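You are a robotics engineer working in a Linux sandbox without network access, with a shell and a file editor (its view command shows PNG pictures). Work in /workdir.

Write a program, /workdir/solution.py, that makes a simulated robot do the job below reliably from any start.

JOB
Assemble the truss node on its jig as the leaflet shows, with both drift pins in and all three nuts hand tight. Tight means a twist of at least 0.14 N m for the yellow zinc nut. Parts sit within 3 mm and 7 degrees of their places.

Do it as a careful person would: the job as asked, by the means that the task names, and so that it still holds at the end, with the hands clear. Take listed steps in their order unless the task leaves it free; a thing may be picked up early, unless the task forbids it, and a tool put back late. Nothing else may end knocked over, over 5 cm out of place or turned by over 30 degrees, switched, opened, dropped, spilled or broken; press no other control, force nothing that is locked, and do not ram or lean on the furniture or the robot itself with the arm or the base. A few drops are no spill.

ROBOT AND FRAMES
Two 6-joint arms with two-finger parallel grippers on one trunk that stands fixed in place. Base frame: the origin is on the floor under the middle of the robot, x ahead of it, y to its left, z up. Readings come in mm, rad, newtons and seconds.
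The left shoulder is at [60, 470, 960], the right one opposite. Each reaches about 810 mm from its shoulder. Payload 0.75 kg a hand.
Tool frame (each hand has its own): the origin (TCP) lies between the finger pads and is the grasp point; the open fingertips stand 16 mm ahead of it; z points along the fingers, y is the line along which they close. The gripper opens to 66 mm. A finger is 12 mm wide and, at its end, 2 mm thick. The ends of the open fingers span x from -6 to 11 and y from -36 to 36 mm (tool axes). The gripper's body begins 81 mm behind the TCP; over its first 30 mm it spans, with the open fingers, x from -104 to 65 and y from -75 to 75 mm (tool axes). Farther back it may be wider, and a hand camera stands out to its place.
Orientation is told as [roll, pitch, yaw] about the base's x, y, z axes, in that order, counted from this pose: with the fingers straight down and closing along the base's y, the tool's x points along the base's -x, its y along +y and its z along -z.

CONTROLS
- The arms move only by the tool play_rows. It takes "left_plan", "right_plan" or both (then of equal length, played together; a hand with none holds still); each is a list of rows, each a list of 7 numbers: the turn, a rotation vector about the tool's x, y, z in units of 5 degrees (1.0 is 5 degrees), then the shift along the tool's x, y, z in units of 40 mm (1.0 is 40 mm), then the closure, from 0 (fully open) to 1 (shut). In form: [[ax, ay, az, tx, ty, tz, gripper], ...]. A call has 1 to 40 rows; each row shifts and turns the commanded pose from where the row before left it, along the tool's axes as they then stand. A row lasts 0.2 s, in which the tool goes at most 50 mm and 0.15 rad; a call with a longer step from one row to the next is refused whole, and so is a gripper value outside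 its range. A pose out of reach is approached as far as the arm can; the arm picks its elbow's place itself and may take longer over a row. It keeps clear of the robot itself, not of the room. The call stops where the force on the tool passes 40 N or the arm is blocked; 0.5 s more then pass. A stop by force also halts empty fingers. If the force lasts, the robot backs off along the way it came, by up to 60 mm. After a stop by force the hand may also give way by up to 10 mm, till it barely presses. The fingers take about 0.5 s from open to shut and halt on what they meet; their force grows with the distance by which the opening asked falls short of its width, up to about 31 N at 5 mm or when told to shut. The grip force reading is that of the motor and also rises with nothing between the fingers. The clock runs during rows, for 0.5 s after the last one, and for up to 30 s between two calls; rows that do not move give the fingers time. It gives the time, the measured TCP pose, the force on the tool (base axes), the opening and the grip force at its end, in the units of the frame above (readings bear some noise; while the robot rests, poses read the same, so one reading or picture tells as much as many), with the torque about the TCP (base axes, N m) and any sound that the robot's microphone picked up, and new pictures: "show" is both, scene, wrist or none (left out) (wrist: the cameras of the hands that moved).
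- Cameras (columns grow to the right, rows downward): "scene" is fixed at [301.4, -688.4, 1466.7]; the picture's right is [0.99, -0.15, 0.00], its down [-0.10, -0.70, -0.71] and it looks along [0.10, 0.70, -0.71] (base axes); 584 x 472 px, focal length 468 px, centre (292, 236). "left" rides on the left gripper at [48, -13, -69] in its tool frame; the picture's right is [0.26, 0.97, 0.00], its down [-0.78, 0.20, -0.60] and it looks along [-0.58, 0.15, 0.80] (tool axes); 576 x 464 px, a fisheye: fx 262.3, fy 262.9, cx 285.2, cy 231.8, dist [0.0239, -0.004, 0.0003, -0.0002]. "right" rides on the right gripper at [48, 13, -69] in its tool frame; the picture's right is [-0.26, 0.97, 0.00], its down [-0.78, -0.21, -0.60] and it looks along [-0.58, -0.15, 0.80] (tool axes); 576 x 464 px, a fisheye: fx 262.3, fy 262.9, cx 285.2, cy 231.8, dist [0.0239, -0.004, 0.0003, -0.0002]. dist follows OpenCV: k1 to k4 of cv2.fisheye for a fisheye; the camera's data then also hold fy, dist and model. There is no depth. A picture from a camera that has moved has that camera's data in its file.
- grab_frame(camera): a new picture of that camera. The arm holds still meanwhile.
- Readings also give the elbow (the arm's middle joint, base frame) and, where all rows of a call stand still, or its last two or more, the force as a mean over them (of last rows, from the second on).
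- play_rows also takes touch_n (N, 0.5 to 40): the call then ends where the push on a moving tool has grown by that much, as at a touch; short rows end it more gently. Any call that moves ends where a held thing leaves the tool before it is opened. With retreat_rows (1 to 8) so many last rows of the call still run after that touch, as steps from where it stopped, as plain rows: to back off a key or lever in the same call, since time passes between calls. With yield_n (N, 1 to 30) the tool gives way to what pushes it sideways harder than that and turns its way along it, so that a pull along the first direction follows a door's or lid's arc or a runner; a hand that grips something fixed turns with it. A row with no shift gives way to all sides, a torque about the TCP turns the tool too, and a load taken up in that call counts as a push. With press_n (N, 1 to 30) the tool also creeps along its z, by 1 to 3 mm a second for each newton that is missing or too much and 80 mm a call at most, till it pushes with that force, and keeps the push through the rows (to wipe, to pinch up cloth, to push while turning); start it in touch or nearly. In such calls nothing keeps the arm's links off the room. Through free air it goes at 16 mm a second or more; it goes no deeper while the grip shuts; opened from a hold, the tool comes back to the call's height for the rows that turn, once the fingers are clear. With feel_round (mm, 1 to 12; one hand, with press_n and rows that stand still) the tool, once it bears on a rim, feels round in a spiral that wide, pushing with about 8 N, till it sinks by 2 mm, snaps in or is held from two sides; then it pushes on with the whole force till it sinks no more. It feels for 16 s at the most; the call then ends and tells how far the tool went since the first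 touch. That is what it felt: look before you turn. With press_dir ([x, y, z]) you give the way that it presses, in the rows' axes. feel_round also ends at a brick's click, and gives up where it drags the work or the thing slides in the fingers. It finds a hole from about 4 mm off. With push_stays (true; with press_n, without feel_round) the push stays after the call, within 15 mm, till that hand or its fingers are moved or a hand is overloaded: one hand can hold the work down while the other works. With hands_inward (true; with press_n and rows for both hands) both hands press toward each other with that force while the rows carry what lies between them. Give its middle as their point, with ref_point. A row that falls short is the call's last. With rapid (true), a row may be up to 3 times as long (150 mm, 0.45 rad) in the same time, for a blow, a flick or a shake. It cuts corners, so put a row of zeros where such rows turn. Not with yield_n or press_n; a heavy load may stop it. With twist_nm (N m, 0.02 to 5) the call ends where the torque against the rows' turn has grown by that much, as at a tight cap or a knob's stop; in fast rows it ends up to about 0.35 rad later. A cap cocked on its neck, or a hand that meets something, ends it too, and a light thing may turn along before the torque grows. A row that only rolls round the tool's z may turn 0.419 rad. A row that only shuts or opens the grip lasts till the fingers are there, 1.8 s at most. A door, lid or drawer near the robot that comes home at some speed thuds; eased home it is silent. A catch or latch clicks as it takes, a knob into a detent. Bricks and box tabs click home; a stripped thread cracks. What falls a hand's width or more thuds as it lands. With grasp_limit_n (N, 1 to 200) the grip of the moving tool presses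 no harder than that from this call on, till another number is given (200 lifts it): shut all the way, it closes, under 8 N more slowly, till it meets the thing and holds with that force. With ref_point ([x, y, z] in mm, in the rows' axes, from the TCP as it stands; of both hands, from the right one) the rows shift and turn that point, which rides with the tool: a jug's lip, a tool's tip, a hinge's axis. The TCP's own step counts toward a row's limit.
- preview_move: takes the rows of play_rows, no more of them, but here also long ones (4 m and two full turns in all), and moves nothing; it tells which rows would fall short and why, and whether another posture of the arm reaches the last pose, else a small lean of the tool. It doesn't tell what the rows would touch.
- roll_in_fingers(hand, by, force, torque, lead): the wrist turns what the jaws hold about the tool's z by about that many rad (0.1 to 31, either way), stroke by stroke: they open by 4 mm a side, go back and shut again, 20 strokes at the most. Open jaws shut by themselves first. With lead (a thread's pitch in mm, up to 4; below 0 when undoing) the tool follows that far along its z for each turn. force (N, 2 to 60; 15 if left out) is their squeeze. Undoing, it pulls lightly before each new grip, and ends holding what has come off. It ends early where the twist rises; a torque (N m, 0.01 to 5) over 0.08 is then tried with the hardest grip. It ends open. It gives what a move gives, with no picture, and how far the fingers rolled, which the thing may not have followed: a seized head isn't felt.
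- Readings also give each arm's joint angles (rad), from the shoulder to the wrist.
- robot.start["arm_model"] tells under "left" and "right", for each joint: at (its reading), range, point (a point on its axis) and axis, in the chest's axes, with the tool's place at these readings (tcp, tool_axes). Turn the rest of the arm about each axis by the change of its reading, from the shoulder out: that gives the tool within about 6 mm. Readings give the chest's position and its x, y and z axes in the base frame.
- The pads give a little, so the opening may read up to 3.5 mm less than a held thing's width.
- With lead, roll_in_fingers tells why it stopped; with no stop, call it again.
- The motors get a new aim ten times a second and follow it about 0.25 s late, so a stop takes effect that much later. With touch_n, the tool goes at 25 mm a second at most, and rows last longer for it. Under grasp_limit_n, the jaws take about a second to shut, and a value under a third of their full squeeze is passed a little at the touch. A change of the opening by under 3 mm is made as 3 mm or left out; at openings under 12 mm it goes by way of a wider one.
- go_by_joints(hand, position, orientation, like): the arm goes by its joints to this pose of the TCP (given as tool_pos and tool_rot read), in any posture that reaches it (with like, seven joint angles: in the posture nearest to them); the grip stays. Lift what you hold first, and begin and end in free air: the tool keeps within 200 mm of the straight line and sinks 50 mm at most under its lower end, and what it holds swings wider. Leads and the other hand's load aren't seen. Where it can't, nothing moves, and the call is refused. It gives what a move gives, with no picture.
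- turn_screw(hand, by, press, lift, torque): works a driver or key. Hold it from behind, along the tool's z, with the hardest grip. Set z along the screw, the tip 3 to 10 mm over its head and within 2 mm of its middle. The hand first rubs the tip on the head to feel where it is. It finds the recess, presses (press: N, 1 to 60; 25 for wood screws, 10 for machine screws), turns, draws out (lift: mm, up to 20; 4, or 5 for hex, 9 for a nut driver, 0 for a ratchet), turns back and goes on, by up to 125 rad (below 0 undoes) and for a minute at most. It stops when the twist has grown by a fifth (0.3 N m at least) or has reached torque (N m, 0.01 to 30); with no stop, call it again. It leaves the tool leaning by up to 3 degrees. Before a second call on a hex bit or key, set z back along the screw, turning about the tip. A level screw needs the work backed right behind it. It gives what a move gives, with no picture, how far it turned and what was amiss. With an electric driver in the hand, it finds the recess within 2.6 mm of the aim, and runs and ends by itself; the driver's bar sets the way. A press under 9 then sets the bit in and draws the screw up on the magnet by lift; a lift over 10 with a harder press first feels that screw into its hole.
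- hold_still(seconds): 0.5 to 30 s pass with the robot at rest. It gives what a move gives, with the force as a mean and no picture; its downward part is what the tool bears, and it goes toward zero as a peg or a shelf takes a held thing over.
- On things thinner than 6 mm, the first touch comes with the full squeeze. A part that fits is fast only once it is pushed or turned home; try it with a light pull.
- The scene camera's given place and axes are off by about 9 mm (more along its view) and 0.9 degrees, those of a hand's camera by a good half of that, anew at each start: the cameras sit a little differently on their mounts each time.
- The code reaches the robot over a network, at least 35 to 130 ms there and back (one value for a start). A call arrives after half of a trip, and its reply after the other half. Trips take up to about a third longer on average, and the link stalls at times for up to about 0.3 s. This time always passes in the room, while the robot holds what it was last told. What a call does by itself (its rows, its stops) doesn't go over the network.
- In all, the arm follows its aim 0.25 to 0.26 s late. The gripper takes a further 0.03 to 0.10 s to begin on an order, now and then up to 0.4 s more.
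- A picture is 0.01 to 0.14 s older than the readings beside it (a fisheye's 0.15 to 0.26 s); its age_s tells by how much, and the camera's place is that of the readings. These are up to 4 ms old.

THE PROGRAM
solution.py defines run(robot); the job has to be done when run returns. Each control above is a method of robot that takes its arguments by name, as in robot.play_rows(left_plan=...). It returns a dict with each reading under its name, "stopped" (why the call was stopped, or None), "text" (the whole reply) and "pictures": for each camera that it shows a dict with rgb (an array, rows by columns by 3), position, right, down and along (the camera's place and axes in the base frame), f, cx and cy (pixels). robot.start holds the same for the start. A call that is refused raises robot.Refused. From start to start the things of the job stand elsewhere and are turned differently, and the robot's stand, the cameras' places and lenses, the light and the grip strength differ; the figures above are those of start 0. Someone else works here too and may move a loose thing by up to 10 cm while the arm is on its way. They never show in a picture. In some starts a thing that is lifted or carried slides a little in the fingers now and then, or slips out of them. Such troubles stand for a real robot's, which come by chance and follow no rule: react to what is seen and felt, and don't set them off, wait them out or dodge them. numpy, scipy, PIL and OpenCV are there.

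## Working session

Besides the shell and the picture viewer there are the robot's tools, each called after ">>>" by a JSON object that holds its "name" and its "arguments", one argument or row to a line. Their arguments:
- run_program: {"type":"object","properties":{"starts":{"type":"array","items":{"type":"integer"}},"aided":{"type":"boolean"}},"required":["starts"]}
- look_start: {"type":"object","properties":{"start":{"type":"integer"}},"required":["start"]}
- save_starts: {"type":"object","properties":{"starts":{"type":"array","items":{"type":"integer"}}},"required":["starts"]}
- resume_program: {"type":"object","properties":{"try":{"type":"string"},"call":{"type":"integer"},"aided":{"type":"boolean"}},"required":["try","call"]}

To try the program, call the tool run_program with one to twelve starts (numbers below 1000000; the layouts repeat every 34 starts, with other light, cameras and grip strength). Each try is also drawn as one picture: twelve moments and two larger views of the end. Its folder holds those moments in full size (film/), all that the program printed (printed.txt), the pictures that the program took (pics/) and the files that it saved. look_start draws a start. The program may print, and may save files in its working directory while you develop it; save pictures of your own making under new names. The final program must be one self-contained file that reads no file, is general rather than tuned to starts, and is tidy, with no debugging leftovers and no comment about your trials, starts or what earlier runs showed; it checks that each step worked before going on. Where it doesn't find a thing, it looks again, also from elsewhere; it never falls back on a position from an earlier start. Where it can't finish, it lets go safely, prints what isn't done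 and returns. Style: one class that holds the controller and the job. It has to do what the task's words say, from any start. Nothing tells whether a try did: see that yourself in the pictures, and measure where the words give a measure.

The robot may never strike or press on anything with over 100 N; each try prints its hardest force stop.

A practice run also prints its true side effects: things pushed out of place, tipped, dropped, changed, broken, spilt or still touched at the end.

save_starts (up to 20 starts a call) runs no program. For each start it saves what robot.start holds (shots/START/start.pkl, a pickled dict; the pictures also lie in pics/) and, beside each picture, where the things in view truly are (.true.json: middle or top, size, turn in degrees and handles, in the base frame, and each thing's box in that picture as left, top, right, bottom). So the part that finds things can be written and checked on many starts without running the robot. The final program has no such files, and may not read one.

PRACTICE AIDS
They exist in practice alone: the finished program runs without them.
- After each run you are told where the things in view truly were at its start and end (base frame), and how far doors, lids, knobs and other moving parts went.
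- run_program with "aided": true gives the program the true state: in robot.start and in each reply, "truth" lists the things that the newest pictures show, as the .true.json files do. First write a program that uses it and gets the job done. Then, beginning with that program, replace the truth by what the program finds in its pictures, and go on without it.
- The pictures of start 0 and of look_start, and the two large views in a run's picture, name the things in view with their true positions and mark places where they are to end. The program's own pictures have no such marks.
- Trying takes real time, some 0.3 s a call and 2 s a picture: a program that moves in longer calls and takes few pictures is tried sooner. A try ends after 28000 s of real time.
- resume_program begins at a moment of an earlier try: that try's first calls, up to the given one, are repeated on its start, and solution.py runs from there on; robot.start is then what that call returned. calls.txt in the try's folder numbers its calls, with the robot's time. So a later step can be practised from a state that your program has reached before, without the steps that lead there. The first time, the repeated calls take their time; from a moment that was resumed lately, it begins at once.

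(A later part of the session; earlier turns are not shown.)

```bash
cd /workdir && ls && wc -l geo.py vis.py arm.py things.py job.py && python show.py 050_start290 550 1006 -q | head -150
```

```text
arm.py
base.py
dbg.py
dev.py
geo.py
job.py
kin.py
mk.sh
montage.py
old
pics
plot.py
replay.py
res.sh
runs
shots
show.py
solution.py
src
start0
things.py
tmp
views.py
vis.py
   257 geo.py
   255 vis.py
   133 arm.py
   202 things.py
  1085 job.py
  1932 total
   jig v552 share 0.76 n 423 change [-0.28  0.18  0.  ] [-0.02 -0.03  0.01]
   jig v555 share 0.61 n 238 change [ 0.42 -0.54  0.03] [0.   0.09 0.02]
   jig v558 share 0.48 n 89 change [-0.06 -0.03 -0.24] [-0.03 -0.04  0.06]
   jig v561 share 0.55 n 140 change [-0.47  0.03  0.16] [-0.01 -0.02 -0.05]
   parts [('long brace', [480.0, 236.0, 780.0], np.float32(0.98)), ('short brace', [467.0, 20.0, 781.0], np.float32(0.71)), ('washer', [441.0, 123.0, 786.0], np.float32(0.7)), ('washer', [434.0, 191.0, 786.0], np.float32(0.67)), ('washer', [433.0, 57.0, 786.0], np.float32(0.63)), ('tube strut', [502.0, 122.0, 781.0], np.float32(0.68)), ('drift pin', [527.0, 282.0, 795.0], np.float32(0.97)), ('drift pin', [503.0, -15.0, 794.0], np.float32(0.93)), ('nut', [434.0, 191.0, 792.0], np.float32(0.75)), ('nut', [441.0, 123.0, 792.0], np.float32(0.76))]
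   jig v564 share 0.78 n 427 change [-0.03  0.13  0.07] [-0.02  0.02 -0.  ]
   jig v567 share 0.67 n 275 change [ 0.23 -0.09 -0.2 ] [-0.01  0.03 -0.06]
   jig v570 share 0.49 n 91 change [ 0.06  0.41 -0.7 ] [-0.01 -0.04  0.03]
   jig v573 share 0.58 n 168 change [-0.06  0.44  0.16] [-0.07  0.02 -0.05]
   parts [('long brace', [480.0, 236.0, 780.0], np.float32(0.98)), ('short brace', [467.0, 20.0, 781.0], np.float32(0.71)), ('washer', [441.0, 123.0, 786.0], np.float32(0.7)), ('washer', [434.0, 191.0, 786.0], np.float32(0.67)), ('washer', [433.0, 57.0, 786.0], np.float32(0.63)), ('tube strut', [502.0, 122.0, 781.0], np.float32(0.68)), ('drift pin', [527.0, 282.0, 795.0], np.float32(0.97)), ('drift pin', [503.0, -15.0, 795.0], np.float32(0.93)), ('nut', [434.0, 191.0, 792.0], np.float32(0.75)), ('nut', [441.0, 123.0, 792.0], np.float32(0.76)), ('nut', [683.0, -219.0, 752.0], np.float32(0.63))]
== right nut call 573 index 573
   plan nut held False right cost 5.12 -> right nut [ 67.18 -67.18  52.  ] toolz [ 0.57 -0.09 -0.82] took 0.3
   jig v578 share 0.00 n 0 change [0. 0. 0.] [0. 0. 0.]
   inspect nut v578 share 0.60 n 44 change [  5.91 -10.04  -2.65] at [ 689.26 -229.52  749.46] onjig [ 326.7  -350.38    9.58] yaw 134.3 lean 0.1
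   plan nut held False right cost inf -> right nut [ 67.18 -67.18  52.  ] toolz [-0.4   0.42 -0.82] took 0.2
   mishap {}
== right nut call 579 index 579
   drag {'kind': 'nut', 'arm': 'right', 'pull': array([-10., -24.,   0.]), 'toolz': array([ 0.77,  0.  , -0.64]), 'took': 0.6}
   jig v582 share 0.00 n 0 change [0. 0. 0.] [0. 0. 0.]
   inspect nut v582 share 0.78 n 40 change [ 2.33 -1.51 -3.15] at [ 691.6  -231.03  746.31] onjig [ 329.05 -351.86    6.43] yaw 131.9 lean 0.0
   plan nut held False left cost inf -> right nut [ 67.18 -67.18  52.  ] toolz [-0.38  0.43 -0.82] took 0.4
   mishap {}
== right nut call 583 index 583
   jig v586 share 0.00 n 0 change [0. 0. 0.] [0. 0. 0.]
   jig v589 share 0.98 n 53 change [0.13 1.2  0.02] [-0.03  0.01 -0.18]
   parts [('long brace', [480.0, 236.0, 780.0], np.float32(0.98)), ('short brace', [467.0, 20.0, 781.0], np.float32(0.71)), ('washer', [441.0, 123.0, 786.0], np.float32(0.7)), ('washer', [434.0, 191.0, 786.0], np.float32(0.67)), ('washer', [433.0, 57.0, 786.0], np.float32(0.63)), ('tube strut', [502.0, 122.0, 781.0], np.float32(0.68)), ('drift pin', [527.0, 282.0, 795.0], np.float32(0.97)), ('drift pin', [503.0, -15.0, 795.0], np.float32(0.93)), ('nut', [434.0, 191.0, 792.0], np.float32(0.75)), ('nut', [441.0, 123.0, 792.0], np.float32(0.76))]
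   jig v592 share 0.82 n 341 change [0.02 0.25 1.31] [0.03 0.09 0.05]
   jig v595 share 0.63 n 207 change [ 0.2   0.38 -0.36] [-0.01  0.01 -0.01]
   jig v598 share 1.00 n 21 change [-0.36 -0.25 -0.47] [-0.02 -0.1   0.06]
   jig v601 share 0.69 n 83 change [-0.15 -0.42  0.12] [0.07 0.   0.04]
   parts [('long brace', [480.0, 236.0, 780.0], np.float32(0.98)), ('short brace', [467.0, 20.0, 781.0], np.float32(0.71)), ('washer', [441.0, 123.0, 786.0], np.float32(0.7)), ('washer', [434.0, 191.0, 786.0], np.float32(0.67)), ('washer', [433.0, 57.0, 786.0], np.float32(0.63)), ('tube strut', [502.0, 122.0, 781.0], np.float32(0.68)), ('drift pin', [527.0, 282.0, 795.0], np.float32(0.97)), ('drift pin', [503.0, -15.0, 795.0], np.float32(0.93)), ('nut', [434.0, 191.0, 792.0], np.float32(0.75)), ('nut', [441.0, 123.0, 792.0], np.float32(0.76))]
   jig v606 share 0.73 n 397 change [-0.09 -0.54  0.47] [0.09 0.02 0.07]
   jig v609 share 0.66 n 253 change [ 0.26 -0.53 -0.37] [0.01 0.01 0.01]
   jig v612 share 0.49 n 89 change [-0.08 -0.28 -0.53] [ 0.05 -0.07  0.01]
   jig v615 share 0.54 n 124 change [-0.05 -0.17  0.18] [-0.03 -0.    0.05]
   parts [('long brace', [480.0, 236.0, 780.0], np.float32(0.98)), ('short brace', [467.0, 20.0, 781.0], np.float32(0.71)), ('washer', [441.0, 123.0, 786.0], np.float32(0.7)), ('washer', [434.0, 191.0, 786.0], np.float32(0.67)), ('washer', [433.0, 57.0, 786.0], np.float32(0.63)), ('tube strut', [502.0, 122.0, 781.0], np.float32(0.68)), ('drift pin', [527.0, 282.0, 795.0], np.float32(0.97)), ('drift pin', [503.0, -15.0, 795.0], np.float32(0.93)), ('nut', [434.0, 191.0, 792.0], np.float32(0.75)), ('nut', [441.0, 123.0, 792.0], np.float32(0.76))]
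   jig v618 share 0.76 n 443 change [-0.45  0.62  0.68] [-0.07  0.06 -0.  ]
   jig v621 share 0.66 n 282 change [ 0.27 -0.29 -0.41] [ 0.05  0.03 -0.04]
   jig v624 share 0.58 n 109 change [-0.27  0.55 -1.06] [ 0.   -0.13 -0.01]
   jig v627 share 0.63 n 200 change [-0.12  0.43  0.45] [-0.1   0.06 -0.01]
   parts [('long brace', [480.0, 236.0, 780.0], np.float32(0.98)), ('short brace', [467.0, 20.0, 781.0], np.float32(0.71)), ('washer', [441.0, 123.0, 786.0], np.float32(0.7)), ('washer', [434.0, 191.0, 786.0], np.float32(0.67)), ('washer', [433.0, 57.0, 786.0], np.float32(0.63)), ('tube strut', [502.0, 122.0, 781.0], np.float32(0.68)), ('drift pin', [527.0, 282.0, 795.0], np.float32(0.97)), ('drift pin', [503.0, -16.0, 795.0], np.float32(0.93)), ('nut', [434.0, 191.0, 792.0], np.float32(0.75)), ('nut', [441.0, 123.0, 792.0], np.float32(0.76)), ('nut', [677.0, -216.0, 757.0], np.float32(0.57))]
== right nut call 627 index 627
   plan nut held False right cost 2.10 -> right nut [ 67.18 -67.18  52.  ] toolz [ 0.5  -0.01 -0.87] took 0.1
   jig v632 share 1.00 n 18 change [-0.3   0.49  0.64] [-0.05 -0.04 -0.06]
   inspect nut v632 share 0.67 n 24 change [ 13.87 -14.34  -3.1 ] at [ 691.28 -230.19  753.98] onjig [ 328.74 -350.98   14.09] yaw -160.8 lean 8.9
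   plan nut held False right cost inf -> right nut [ 67.18 -67.18  52.  ] toolz [-0.63 -0.09 -0.77] took 0.2
   mishap {}
== right nut call 633 index 633
   drag {'kind': 'nut', 'arm': 'right', 'pull': array([-18.,  18.,   0.]), 'toolz': array([ 0.79, -0.21, -0.57]), 'took': 0.6}
   jig v636 share 0.00 n 0 change [0. 0. 0.] [0. 0. 0.]
   inspect nut v636 share 0.80 n 43 change [-0.72  0.76 -8.39] at [ 690.56 -229.43  745.6 ] onjig [ 328.01 -350.23    5.7 ] yaw -167.4 lean 1.6
   plan nut held False left cost inf -> right nut [ 67.18 -67.18  52.  ] toolz [-0.54 -0.12 -0.83] took 0.4
   mishap {}
== right nut call 637 index 637
   jig v640 share 0.51 n 6 change [0. 0. 0.] [0. 0. 0.]
   jig v643 share 0.93 n 53 change [-0.22  1.4  -0.33] [-0.09 -0.07 -0.13]
   parts [('long brace', [480.0, 236.0, 780.0], np.float32(0.98)), ('short brace', [467.0, 20.0, 781.0], np.float32(0.71)), ('washer', [441.0, 123.0, 786.0], np.float32(0.7)), ('washer', [434.0, 191.0, 786.0], np.float32(0.67)), ('washer', [433.0, 57.0, 786.0], np.float32(0.63)), ('tube strut', [502.0, 122.0, 781.0], np.float32(0.68)), ('drift pin', [527.0, 282.0, 795.0], np.float32(0.97)), ('drift pin', [503.0, -16.0, 795.0], np.float32(0.93)), ('nut', [434.0, 191.0, 792.0], np.float32(0.75)), ('nut', [441.0, 123.0, 792.0], np.float32(0.76)), ('nut', [693.0, -231.0, 744.0], np.float32(0.65))]
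   plan nut held False left cost inf -> right nut [ 67.18 -67.18  52.  ] toolz [-0.39  0.42 -0.82] took 0.4
   mishap {}
== right nut call 643 index 643
   jig v646 share 0.00 n 0 change [0. 0. 0.] [0. 0. 0.]
   jig v649 share 0.99 n 52 change [0.1  0.04 0.14] [ 0.01  0.02 -0.03]
   parts [('long brace', [480.0, 236.0, 780.0], np.float32(0.98)), ('short brace', [467.0, 20.0, 781.0], np.float32(0.71)), ('washer', [441.0, 123.0, 786.0], np.float32(0.7)), ('washer', [434.0, 191.0, 786.0], np.float32(0.67)), ('washer', [433.0, 57.0, 786.0], np.float32(0.63)), ('tube strut', [502.0, 122.0, 781.0], np.float32(0.68)), ('drift pin', [527.0, 282.0, 795.0], np.float32(0.97)), ('drift pin', [503.0, -16.0, 795.0], np.float32(0.93)), ('nut', [434.0, 191.0, 792.0], np.float32(0.75)), ('nut', [441.0, 123.0, 792.0], np.float32(0.76)), ('nut', [692.0, -231.0, 744.0], np.float32(0.67))]
   plan nut held False left cost inf -> right nut [ 67.18 -67.18  52.  ] toolz [-0.37  0.43 -0.82] took 0.4
   mishap {}
== right nut call 649 index 649
   jig v652 share 0.00 n 0 change [0. 0. 0.] [0. 0. 0.]
   jig v655 share 1.00 n 52 change [-0.2   0.07 -0.22] [-0.01 -0.05 -0.  ]
   parts [('long brace', [480.0, 236.0, 780.0], np.float32(0.98)), ('short brace', [467.0, 20.0, 781.0], np.float32(0.71)), ('washer', [441.0, 123.0, 786.0], np.float32(0.7)), ('washer', [434.0, 191.0, 786.0], np.float32(0.67)), ('washer', [433.0, 57.0, 786.0], np.float32(0.63)), ('tube strut', [502.0, 122.0, 781.0], np.float32(0.68)), ('drift pin', [527.0, 282.0, 795.0], np.float32(0.97)), ('drift pin', [503.0, -16.0, 795.0], np.float32(0.93)), ('nut', [434.0, 191.0, 792.0], np.float32(0.75)), ('nut', [441.0, 123.0, 792.0], np.float32(0.76))]
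   jig v658 share 0.88 n 299 change [ 0.31 -0.68 -0.01] [-0.01  0.1   0.13]
   jig v661 share 0.61 n 192 change [ 0.38 -0.1  -0.22] [-0.    0.11  0.01]
   jig v664 share 1.00 n 12 change [0. 0. 0.] [0. 0. 0.]
   jig v667 share 0.70 n 81 change [-0.64 -0.4  -0.39] [ 0.06 -0.12  0.04]
   parts [('long brace', [480.0, 236.0, 780.0], np.float32(0.98)), ('short brace', [467.0, 20.0, 781.0], np.float32(0.71)), ('washer', [441.0, 123.0, 786.0], np.float32(0.7)), ('washer', [434.0, 191.0, 786.0], np.float32(0.67)), ('washer', [433.0, 57.0, 786.0], np.float32(0.63)), ('tube strut', [502.0, 122.0, 781.0], np.float32(0.68)), ('drift pin', [527.0, 282.0, 795.0], np.float32(0.97)), ('drift pin', [503.0, -15.0, 795.0], np.float32(0.93)), ('nut', [434.0, 191.0, 792.0], np.float32(0.75)), ('nut', [441.0, 123.0, 792.0], np.float32(0.76))]
   jig v672 share 0.74 n 420 change [ 0.26 -0.49  0.34] [0.07 0.06 0.02]
   jig v675 share 0.67 n 288 change [ 0.35 -0.62  0.04] [ 0.03  0.09 -0.03]
   jig v678 share 0.57 n 108 change [-0.37  0.49 -0.91] [-0.   -0.15 -0.03]
   jig v681 share 0.52 n 158 change [ 0.21 -0.06  0.51] [-0.06  0.05  0.05]
   parts [('long brace', [480.0, 236.0, 780.0], np.float32(0.98)), ('short brace', [468.0, 20.0, 781.0], np.float32(0.71)), ('washer', [441.0, 123.0, 786.0], np.float32(0.7)), ('washer', [434.0, 191.0, 786.0], np.float32(0.67)), ('washer', [433.0, 57.0, 786.0], np.float32(0.63)), ('tube strut', [502.0, 122.0, 781.0], np.float32(0.68)), ('drift pin', [527.0, 282.0, 795.0], np.float32(0.97)), ('drift pin', [503.0, -16.0, 795.0], np.float32(0.93)), ('nut', [434.0, 191.0, 792.0], np.float32(0.75)), ('nut', [441.0, 123.0, 792.0], np.float32(0.76))]
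   jig v684 share 0.76 n 433 change [-0.24  0.02  0.21] [ 0.02 -0.02  0.06]
   jig v687 share 0.66 n 271 change [ 0.37 -0.47  0.11] [ 0.01  0.09 -0.03]
   jig v690 share 0.63 n 116 change [-0.2   0.5  -0.84] [ 0.   -0.09 -0.02]
   jig v693 share 0.63 n 212 change [0.17 0.31 0.21] [-0.07  0.04 -0.  ]
   parts [('long brace', [481.0, 236.0, 780.0], np.float32(0.98)), ('short brace', [468.0, 20.0, 781.0], np.float32(0.71)), ('washer', [441.0, 123.0, 786.0], np.float32(0.7)), ('washer', [434.0, 191.0, 786.0], np.float32(0.67)), ('washer', [433.0, 57.0, 786.0], np.float32(0.63)), ('tube strut', [502.0, 122.0, 781.0], np.float32(0.68)), ('drift pin', [527.0, 282.0, 795.0], np.float32(0.97)), ('drift pin', [503.0, -16.0, 795.0], np.float32(0.93)), ('nut', [434.0, 191.0, 792.0], np.float32(0.75)), ('nut', [441.0, 123.0, 792.0], np.float32(0.76)), ('nut', [685.0, -222.0, 750.0], np.float32(0.62))]
== right nut call 693 index 693
   plan nut held False right cost 5.22 -> right nut [ 67.18 -67.18  52.  ] toolz [ 0.57  0.07 -0.82] took 0.4
   jig v698 share 0.00 n 0 change [0. 0. 0.] [0. 0. 0.]
   inspect nut v698 share 0.76 n 45 change [ 6.08 -8.3  -3.09] at [ 690.83 -230.47  747.28] onjig [ 328.25 -351.21    7.36] yaw -168.0 lean 0.0
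   plan nut held False right cost inf -> right nut [ 67.18 -67.18  52.  ] toolz [-0.56 -0.11 -0.82] took 0.2
   mishap {}
== right nut call 699 index 699
   drag {'kind': 'nut', 'arm': 'right', 'pull': array([-10., -24.,   0.]), 'toolz': array([ 0.82,  0.  , -0.57]), 'took': 0.7}
   jig v702 share 0.00 n 0 change [0. 0. 0.] [0. 0. 0.]
   inspect nut v702 share 0.78 n 34 change [ 2.14 -0.63 -2.32] at [ 692.96 -231.1   744.96] onjig [ 330.39 -351.82    5.04] yaw -168.6 lean 0.0
   plan nut held False left cost inf -> right nut [ 67.18 -67.18  52.  ] toolz [-0.56 -0.11 -0.82] took 0.4
   mishap {}
== right nut call 703 index 703
   jig v706 share 0.00 n 0 change [0. 0. 0.] [0. 0. 0.]
   jig v709 share 1.00 n 54 change [-0.16  1.07 -0.31] [-0.03 -0.05 -0.15]
   parts [('long brace', [481.0, 236.0, 780.0], np.float32(0.98)), ('short brace', [468.0, 20.0, 781.0], np.float32(0.71)), ('washer', [441.0, 123.0, 786.0], np.float32(0.7)), ('washer', [434.0, 191.0, 786.0], np.float32(0.67)), ('washer', [433.0, 57.0, 786.0], np.float32(0.63)), ('tube strut', [502.0, 122.0, 781.0], np.float32(0.68)), ('drift pin', [527.0, 282.0, 795.0], np.float32(0.97)), ('drift pin', [503.0, -16.0, 795.0], np.float32(0.93)), ('nut', [434.0, 191.0, 792.0], np.float32(0.75)), ('nut', [441.0, 123.0, 792.0], np.float32(0.76))]
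   jig v712 share 0.83 n 344 change [ 0.57 -0.32  1.23] [0.08 0.19 0.09]
   jig v715 share 0.62 n 189 change [-0.09  0.41 -0.5 ] [-0.02 -0.1   0.01]
   jig v718 share 1.00 n 18 change [-0.4  -0.45 -0.29] [ 0.01 -0.08  0.08]
   jig v721 share 0.65 n 71 change [-0.19 -0.28  0.02] [ 0.07 -0.04 -0.02]
   parts [('long brace', [481.0, 236.0, 780.0], np.float32(0.98)), ('short brace', [468.0, 20.0, 781.0], np.float32(0.71)), ('washer', [441.0, 123.0, 786.0], np.float32(0.7)), ('washer', [434.0, 191.0, 786.0], np.float32(0.67)), ('washer', [433.0, 57.0, 786.0], np.float32(0.63)), ('tube strut', [502.0, 122.0, 781.0], np.float32(0.68)), ('drift pin', [527.0, 282.0, 795.0], np.float32(0.97)), ('drift pin', [503.0, -16.0, 795.0], np.float32(0.93)), ('nut', [434.0, 191.0, 792.0], np.float32(0.75)), ('nut', [441.0, 123.0, 792.0], np.float32(0.76))]
   jig v726 share 0.76 n 440 change [ 0.03 -0.46  0.55] [0.06 0.03 0.08]
   jig v729 share 0.67 n 273 change [ 0.02 -0.02 -1.66] [ 0.08 -0.13 -0.11]
   jig v732 share 0.60 n 117 change [0.2  0.31 0.18] [-0.07  0.06  0.07]
   jig v735 share 0.56 n 191 change [0.07 0.12 0.4 ] [-0.07  0.09  0.04]
   parts [('long brace', [481.0, 236.0, 780.0], np.float32(0.98)), ('short brace', [468.0, 20.0, 781.0], np.float32(0.71)), ('washer', [441.0, 123.0, 786.0], np.float32(0.7)), ('washer', [434.0, 190.0, 786.0], np.float32(0.67)), ('washer', [433.0, 57.0, 786.0], np.float32(0.63)), ('tube strut', [502.0, 122.0, 781.0], np.float32(0.68)), ('drift pin', [527.0, 282.0, 795.0], np.float32(0.97)), ('drift pin', [503.0, -16.0, 795.0], np.float32(0.93)), ('nut', [434.0, 191.0, 792.0], np.float32(0.75)), ('nut', [441.0, 123.0, 792.0], np.float32(0.76))]
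   jig v738 share 0.75 n 441 change [-0.5  -0.18  0.37] [ 0.07 -0.04  0.03]
   jig v741 share 0.67 n 297 change [ 0.29 -0.3  -0.27] [ 0.05  0.05 -0.03]
   jig v744 share 0.62 n 117 change [-0.15  0.47 -0.76] [-0.01 -0.08  0.  ]
   jig v747 share 0.62 n 220 change [-0.03  0.27  0.55] [-0.08  0.06 -0.01]
   parts [('long brace', [481.0, 236.0, 780.0], np.float32(0.98)), ('short brace', [468.0, 20.0, 781.0], np.float32(0.71)), ('washer', [441.0, 123.0, 786.0], np.float32(0.7)), ('washer', [434.0, 190.0, 786.0], np.float32(0.67)), ('washer', [433.0, 57.0, 786.0], np.float32(0.63)), ('tube strut', [502.0, 122.0, 781.0], np.float32(0.68)), ('drift pin', [527.0, 282.0, 795.0], np.float32(0.97)), ('drift pin', [503.0, -16.0, 795.0], np.float32(0.93)), ('nut', [434.0, 191.0, 792.0], np.float32(0.75)), ('nut', [441.0, 123.0, 792.0], np.float32(0.76)), ('nut', [678.0, -217.0, 756.0], np.float32(0.6))]
== right nut call 747 index 747
   plan nut held False right cost 2.20 -> right nut [ 67.18 -67.18  52.  ] toolz [ 0.4   0.14 -0.91] took 0.1
   jig v752 share 0.00 n 0 change [0. 0. 0.] [0. 0. 0.]
   inspect nut v752 share 0.55 n 45 change [  9.94 -12.94  -5.08] at [ 688.2  -230.14  750.55] onjig [ 325.66 -350.83   10.6 ] yaw 76.6 lean 0.0
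   plan nut held False right cost 20.04 -> None [-0.  30.  56.9] toolz [ 0.79 -0.2  -0.57] took 1.6
   jig v755 share 0.00 n 0 change [0. 0. 0.] [0. 0. 0.]
   inspect nut v755 share 0.77 n 40 change [ 3.17  0.7  -4.95] at [ 691.37 -229.44  745.6 ] onjig [ 328.82 -350.1     5.66] yaw 72.5 lean 0.0
   plan nut held False right cost inf -> right nut [ 67.18 -67.18  52.  ] toolz [ 0.18  0.55 -0.82] took 0.3
   mishap {}
== right nut call 756 index 756
   plan nut held False left cost inf -> right nut [ 67.18 -67.18  52.  ] toolz [ 0.18  0.55 -0.82] took 0.4
   mishap {}
== right nut call 756 index 756
   jig v759 share 0.88 n 5 change [0. 0. 0.] [0. 0. 0.]
   jig v762 share 0.99 n 53 change [-0.05  0.62 -0.03] [ 0.01 -0.02 -0.19]
   parts [('long brace', [481.0, 236.0, 780.0], np.float32(0.98)), ('short brace', [468.0, 20.0, 781.0], np.float32(0.71)), ('washer', [441.0, 123.0, 786.0], np.float32(0.7)), ('washer', [434.0, 190.0, 786.0], np.float32(0.67)), ('washer', [433.0, 57.0, 786.0], np.float32(0.63)), ('tube strut', [502.0, 122.0, 781.0], np.float32(0.68)), ('drift pin', [527.0, 282.0, 795.0], np.float32(0.97)), ('drift pin', [503.0, -16.0, 795.0], np.float32(0.93)), ('nut', [434.0, 191.0, 792.0], np.float32(0.75)), ('nut', [441.0, 123.0, 792.0], np.float32(0.76))]
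   jig v765 share 0.83 n 336 change [ 0.73 -0.33  0.61] [-0.04  0.22  0.09]
   jig v768 share 0.62 n 226 change [ 0.12 -0.01 -0.26] [ 0.01  0.01 -0.03]
   jig v771 share 1.00 n 25 change [-0.54 -0.43 -0.62] [-0.02 -0.14  0.1 ]
   jig v774 share 0.64 n 71 change [-0.35 -0.22 -0.19] [ 0.04 -0.06  0.03]
   parts [('long brace', [481.0, 236.0, 780.0], np.float32(0.98)), ('short brace', [468.0, 20.0, 781.0], np.float32(0.71)), ('washer', [441.0, 123.0, 786.0], np.float32(0.7)), ('washer', [434.0, 190.0, 786.0], np.float32(0.67)), ('washer', [433.0, 57.0, 786.0], np.float32(0.63)), ('tube strut', [502.0, 122.0, 781.0], np.float32(0.68)), ('drift pin', [527.0, 282.0, 795.0], np.float32(0.97)), ('drift pin', [503.0, -16.0, 795.0], np.float32(0.93)), ('nut', [434.0, 191.0, 792.0], np.float32(0.75)), ('nut', [441.0, 123.0, 792.0], np.float32(0.76))]
   jig v779 share 0.74 n 404 change [ 0.18 -0.32  0.22] [0.03 0.03 0.06]
   jig v782 share 0.67 n 248 change [ 0.18 -1.01 -0.43] [ 0.06 -0.02  0.02]
   jig v785 share 0.52 n 89 change [-0.18  0.12 -0.22] [-0.01 -0.06 -0.02]
   jig v788 share 0.49 n 108 change [0.01 0.13 0.1 ] [-0.08  0.01  0.07]
   parts [('long brace', [481.0, 236.0, 780.0], np.float32(0.98)), ('short brace', [468.0, 20.0, 781.0], np.float32(0.71)), ('washer', [441.0, 123.0, 786.0], np.float32(0.7)), ('washer', [434.0, 190.0, 786.0], np.float32(0.67)), ('washer', [433.0, 57.0, 786.0], np.float32(0.63)), ('tube strut', [502.0, 122.0, 781.0], np.float32(0.68)), ('drift pin', [527.0, 282.0, 795.0], np.float32(0.97)), ('drift pin', [503.0, -16.0, 795.0], np.float32(0.93)), ('nut', [434.0, 191.0, 792.0], np.float32(0.75)), ('nut', [441.0, 123.0, 792.0], np.float32(0.76))]
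   jig v791 share 0.74 n 428 change [-0.52  0.64  0.53] [-0.02  0.04 -0.09]
   jig v794 share 0.65 n 250 change [ 0.18 -1.05 -0.83] [ 0.1  -0.06 -0.03]
   jig v797 share 0.53 n 100 change [-0.01  0.29 -0.15] [-0.04 -0.02  0.02]
   jig v800 share 0.43 n 122 change [0.3  0.1  0.37] [-0.07  0.08  0.02]
   parts [('long brace', [481.0, 236.0, 780.0], np.float32(0.98)), ('short brace', [468.0, 20.0, 781.0], np.float32(0.71)), ('washer', [441.0, 123.0, 786.0], np.float32(0.7)), ('washer', [434.0, 190.0, 786.0], np.float32(0.67)), ('washer', [433.0, 57.0, 786.0], np.float32(0.63)), ('tube strut', [502.0, 122.0, 781.0], np.float32(0.68)), ('drift pin', [527.0, 282.0, 795.0], np.float32(0.97)), ('drift pin', [503.0, -16.0, 795.0], np.float32(0.93)), ('nut', [434.0, 191.0, 792.0], np.float32(0.75)), ('nut', [441.0, 123.0, 792.0], np.float32(0.76))]
   jig v805 share 0.82 n 334 change [0.97 0.51 1.17] [ 0.07  0.23 -0.1 ]
   jig v808 share 0.62 n 195 change [-0.01  0.08 -0.6 ] [-0.01 -0.07 -0.02]
   jig v811 share 1.00 n 19 change [-0.42 -0.11 -0.79] [-0.05 -0.15  0.07]
   jig v814 share 0.73 n 89 change [ 0.05 -0.4   0.31] [ 0.11  0.02 -0.02]Traceback (most recent call last):
  File "/workdir/show.py", line 24, in <module>
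    a=[x for x in sys.argv[1:] if x[0]!='-']; show(a[0],*map(int,a[1:]))
                                              ~~~~^^^^^^^^^^^^^^^^^^^^^^
  File "/workdir/show.py", line 15, in show
    elif w=='parts': print('   parts', [(k,f[:3,3].round().tolist(),round(s,2)) for k,f,s in e['parts']])
                     ~~~~~^^^^^^^^^^^^^^^^^^^^^^^^^^^^^^^^^^^^^^^^^^^^^^^^^^^^^^^^^^^^^^^^^^^^^^^^^^^^^^^
BrokenPipeError: [Errno 32] Broken pipe
```

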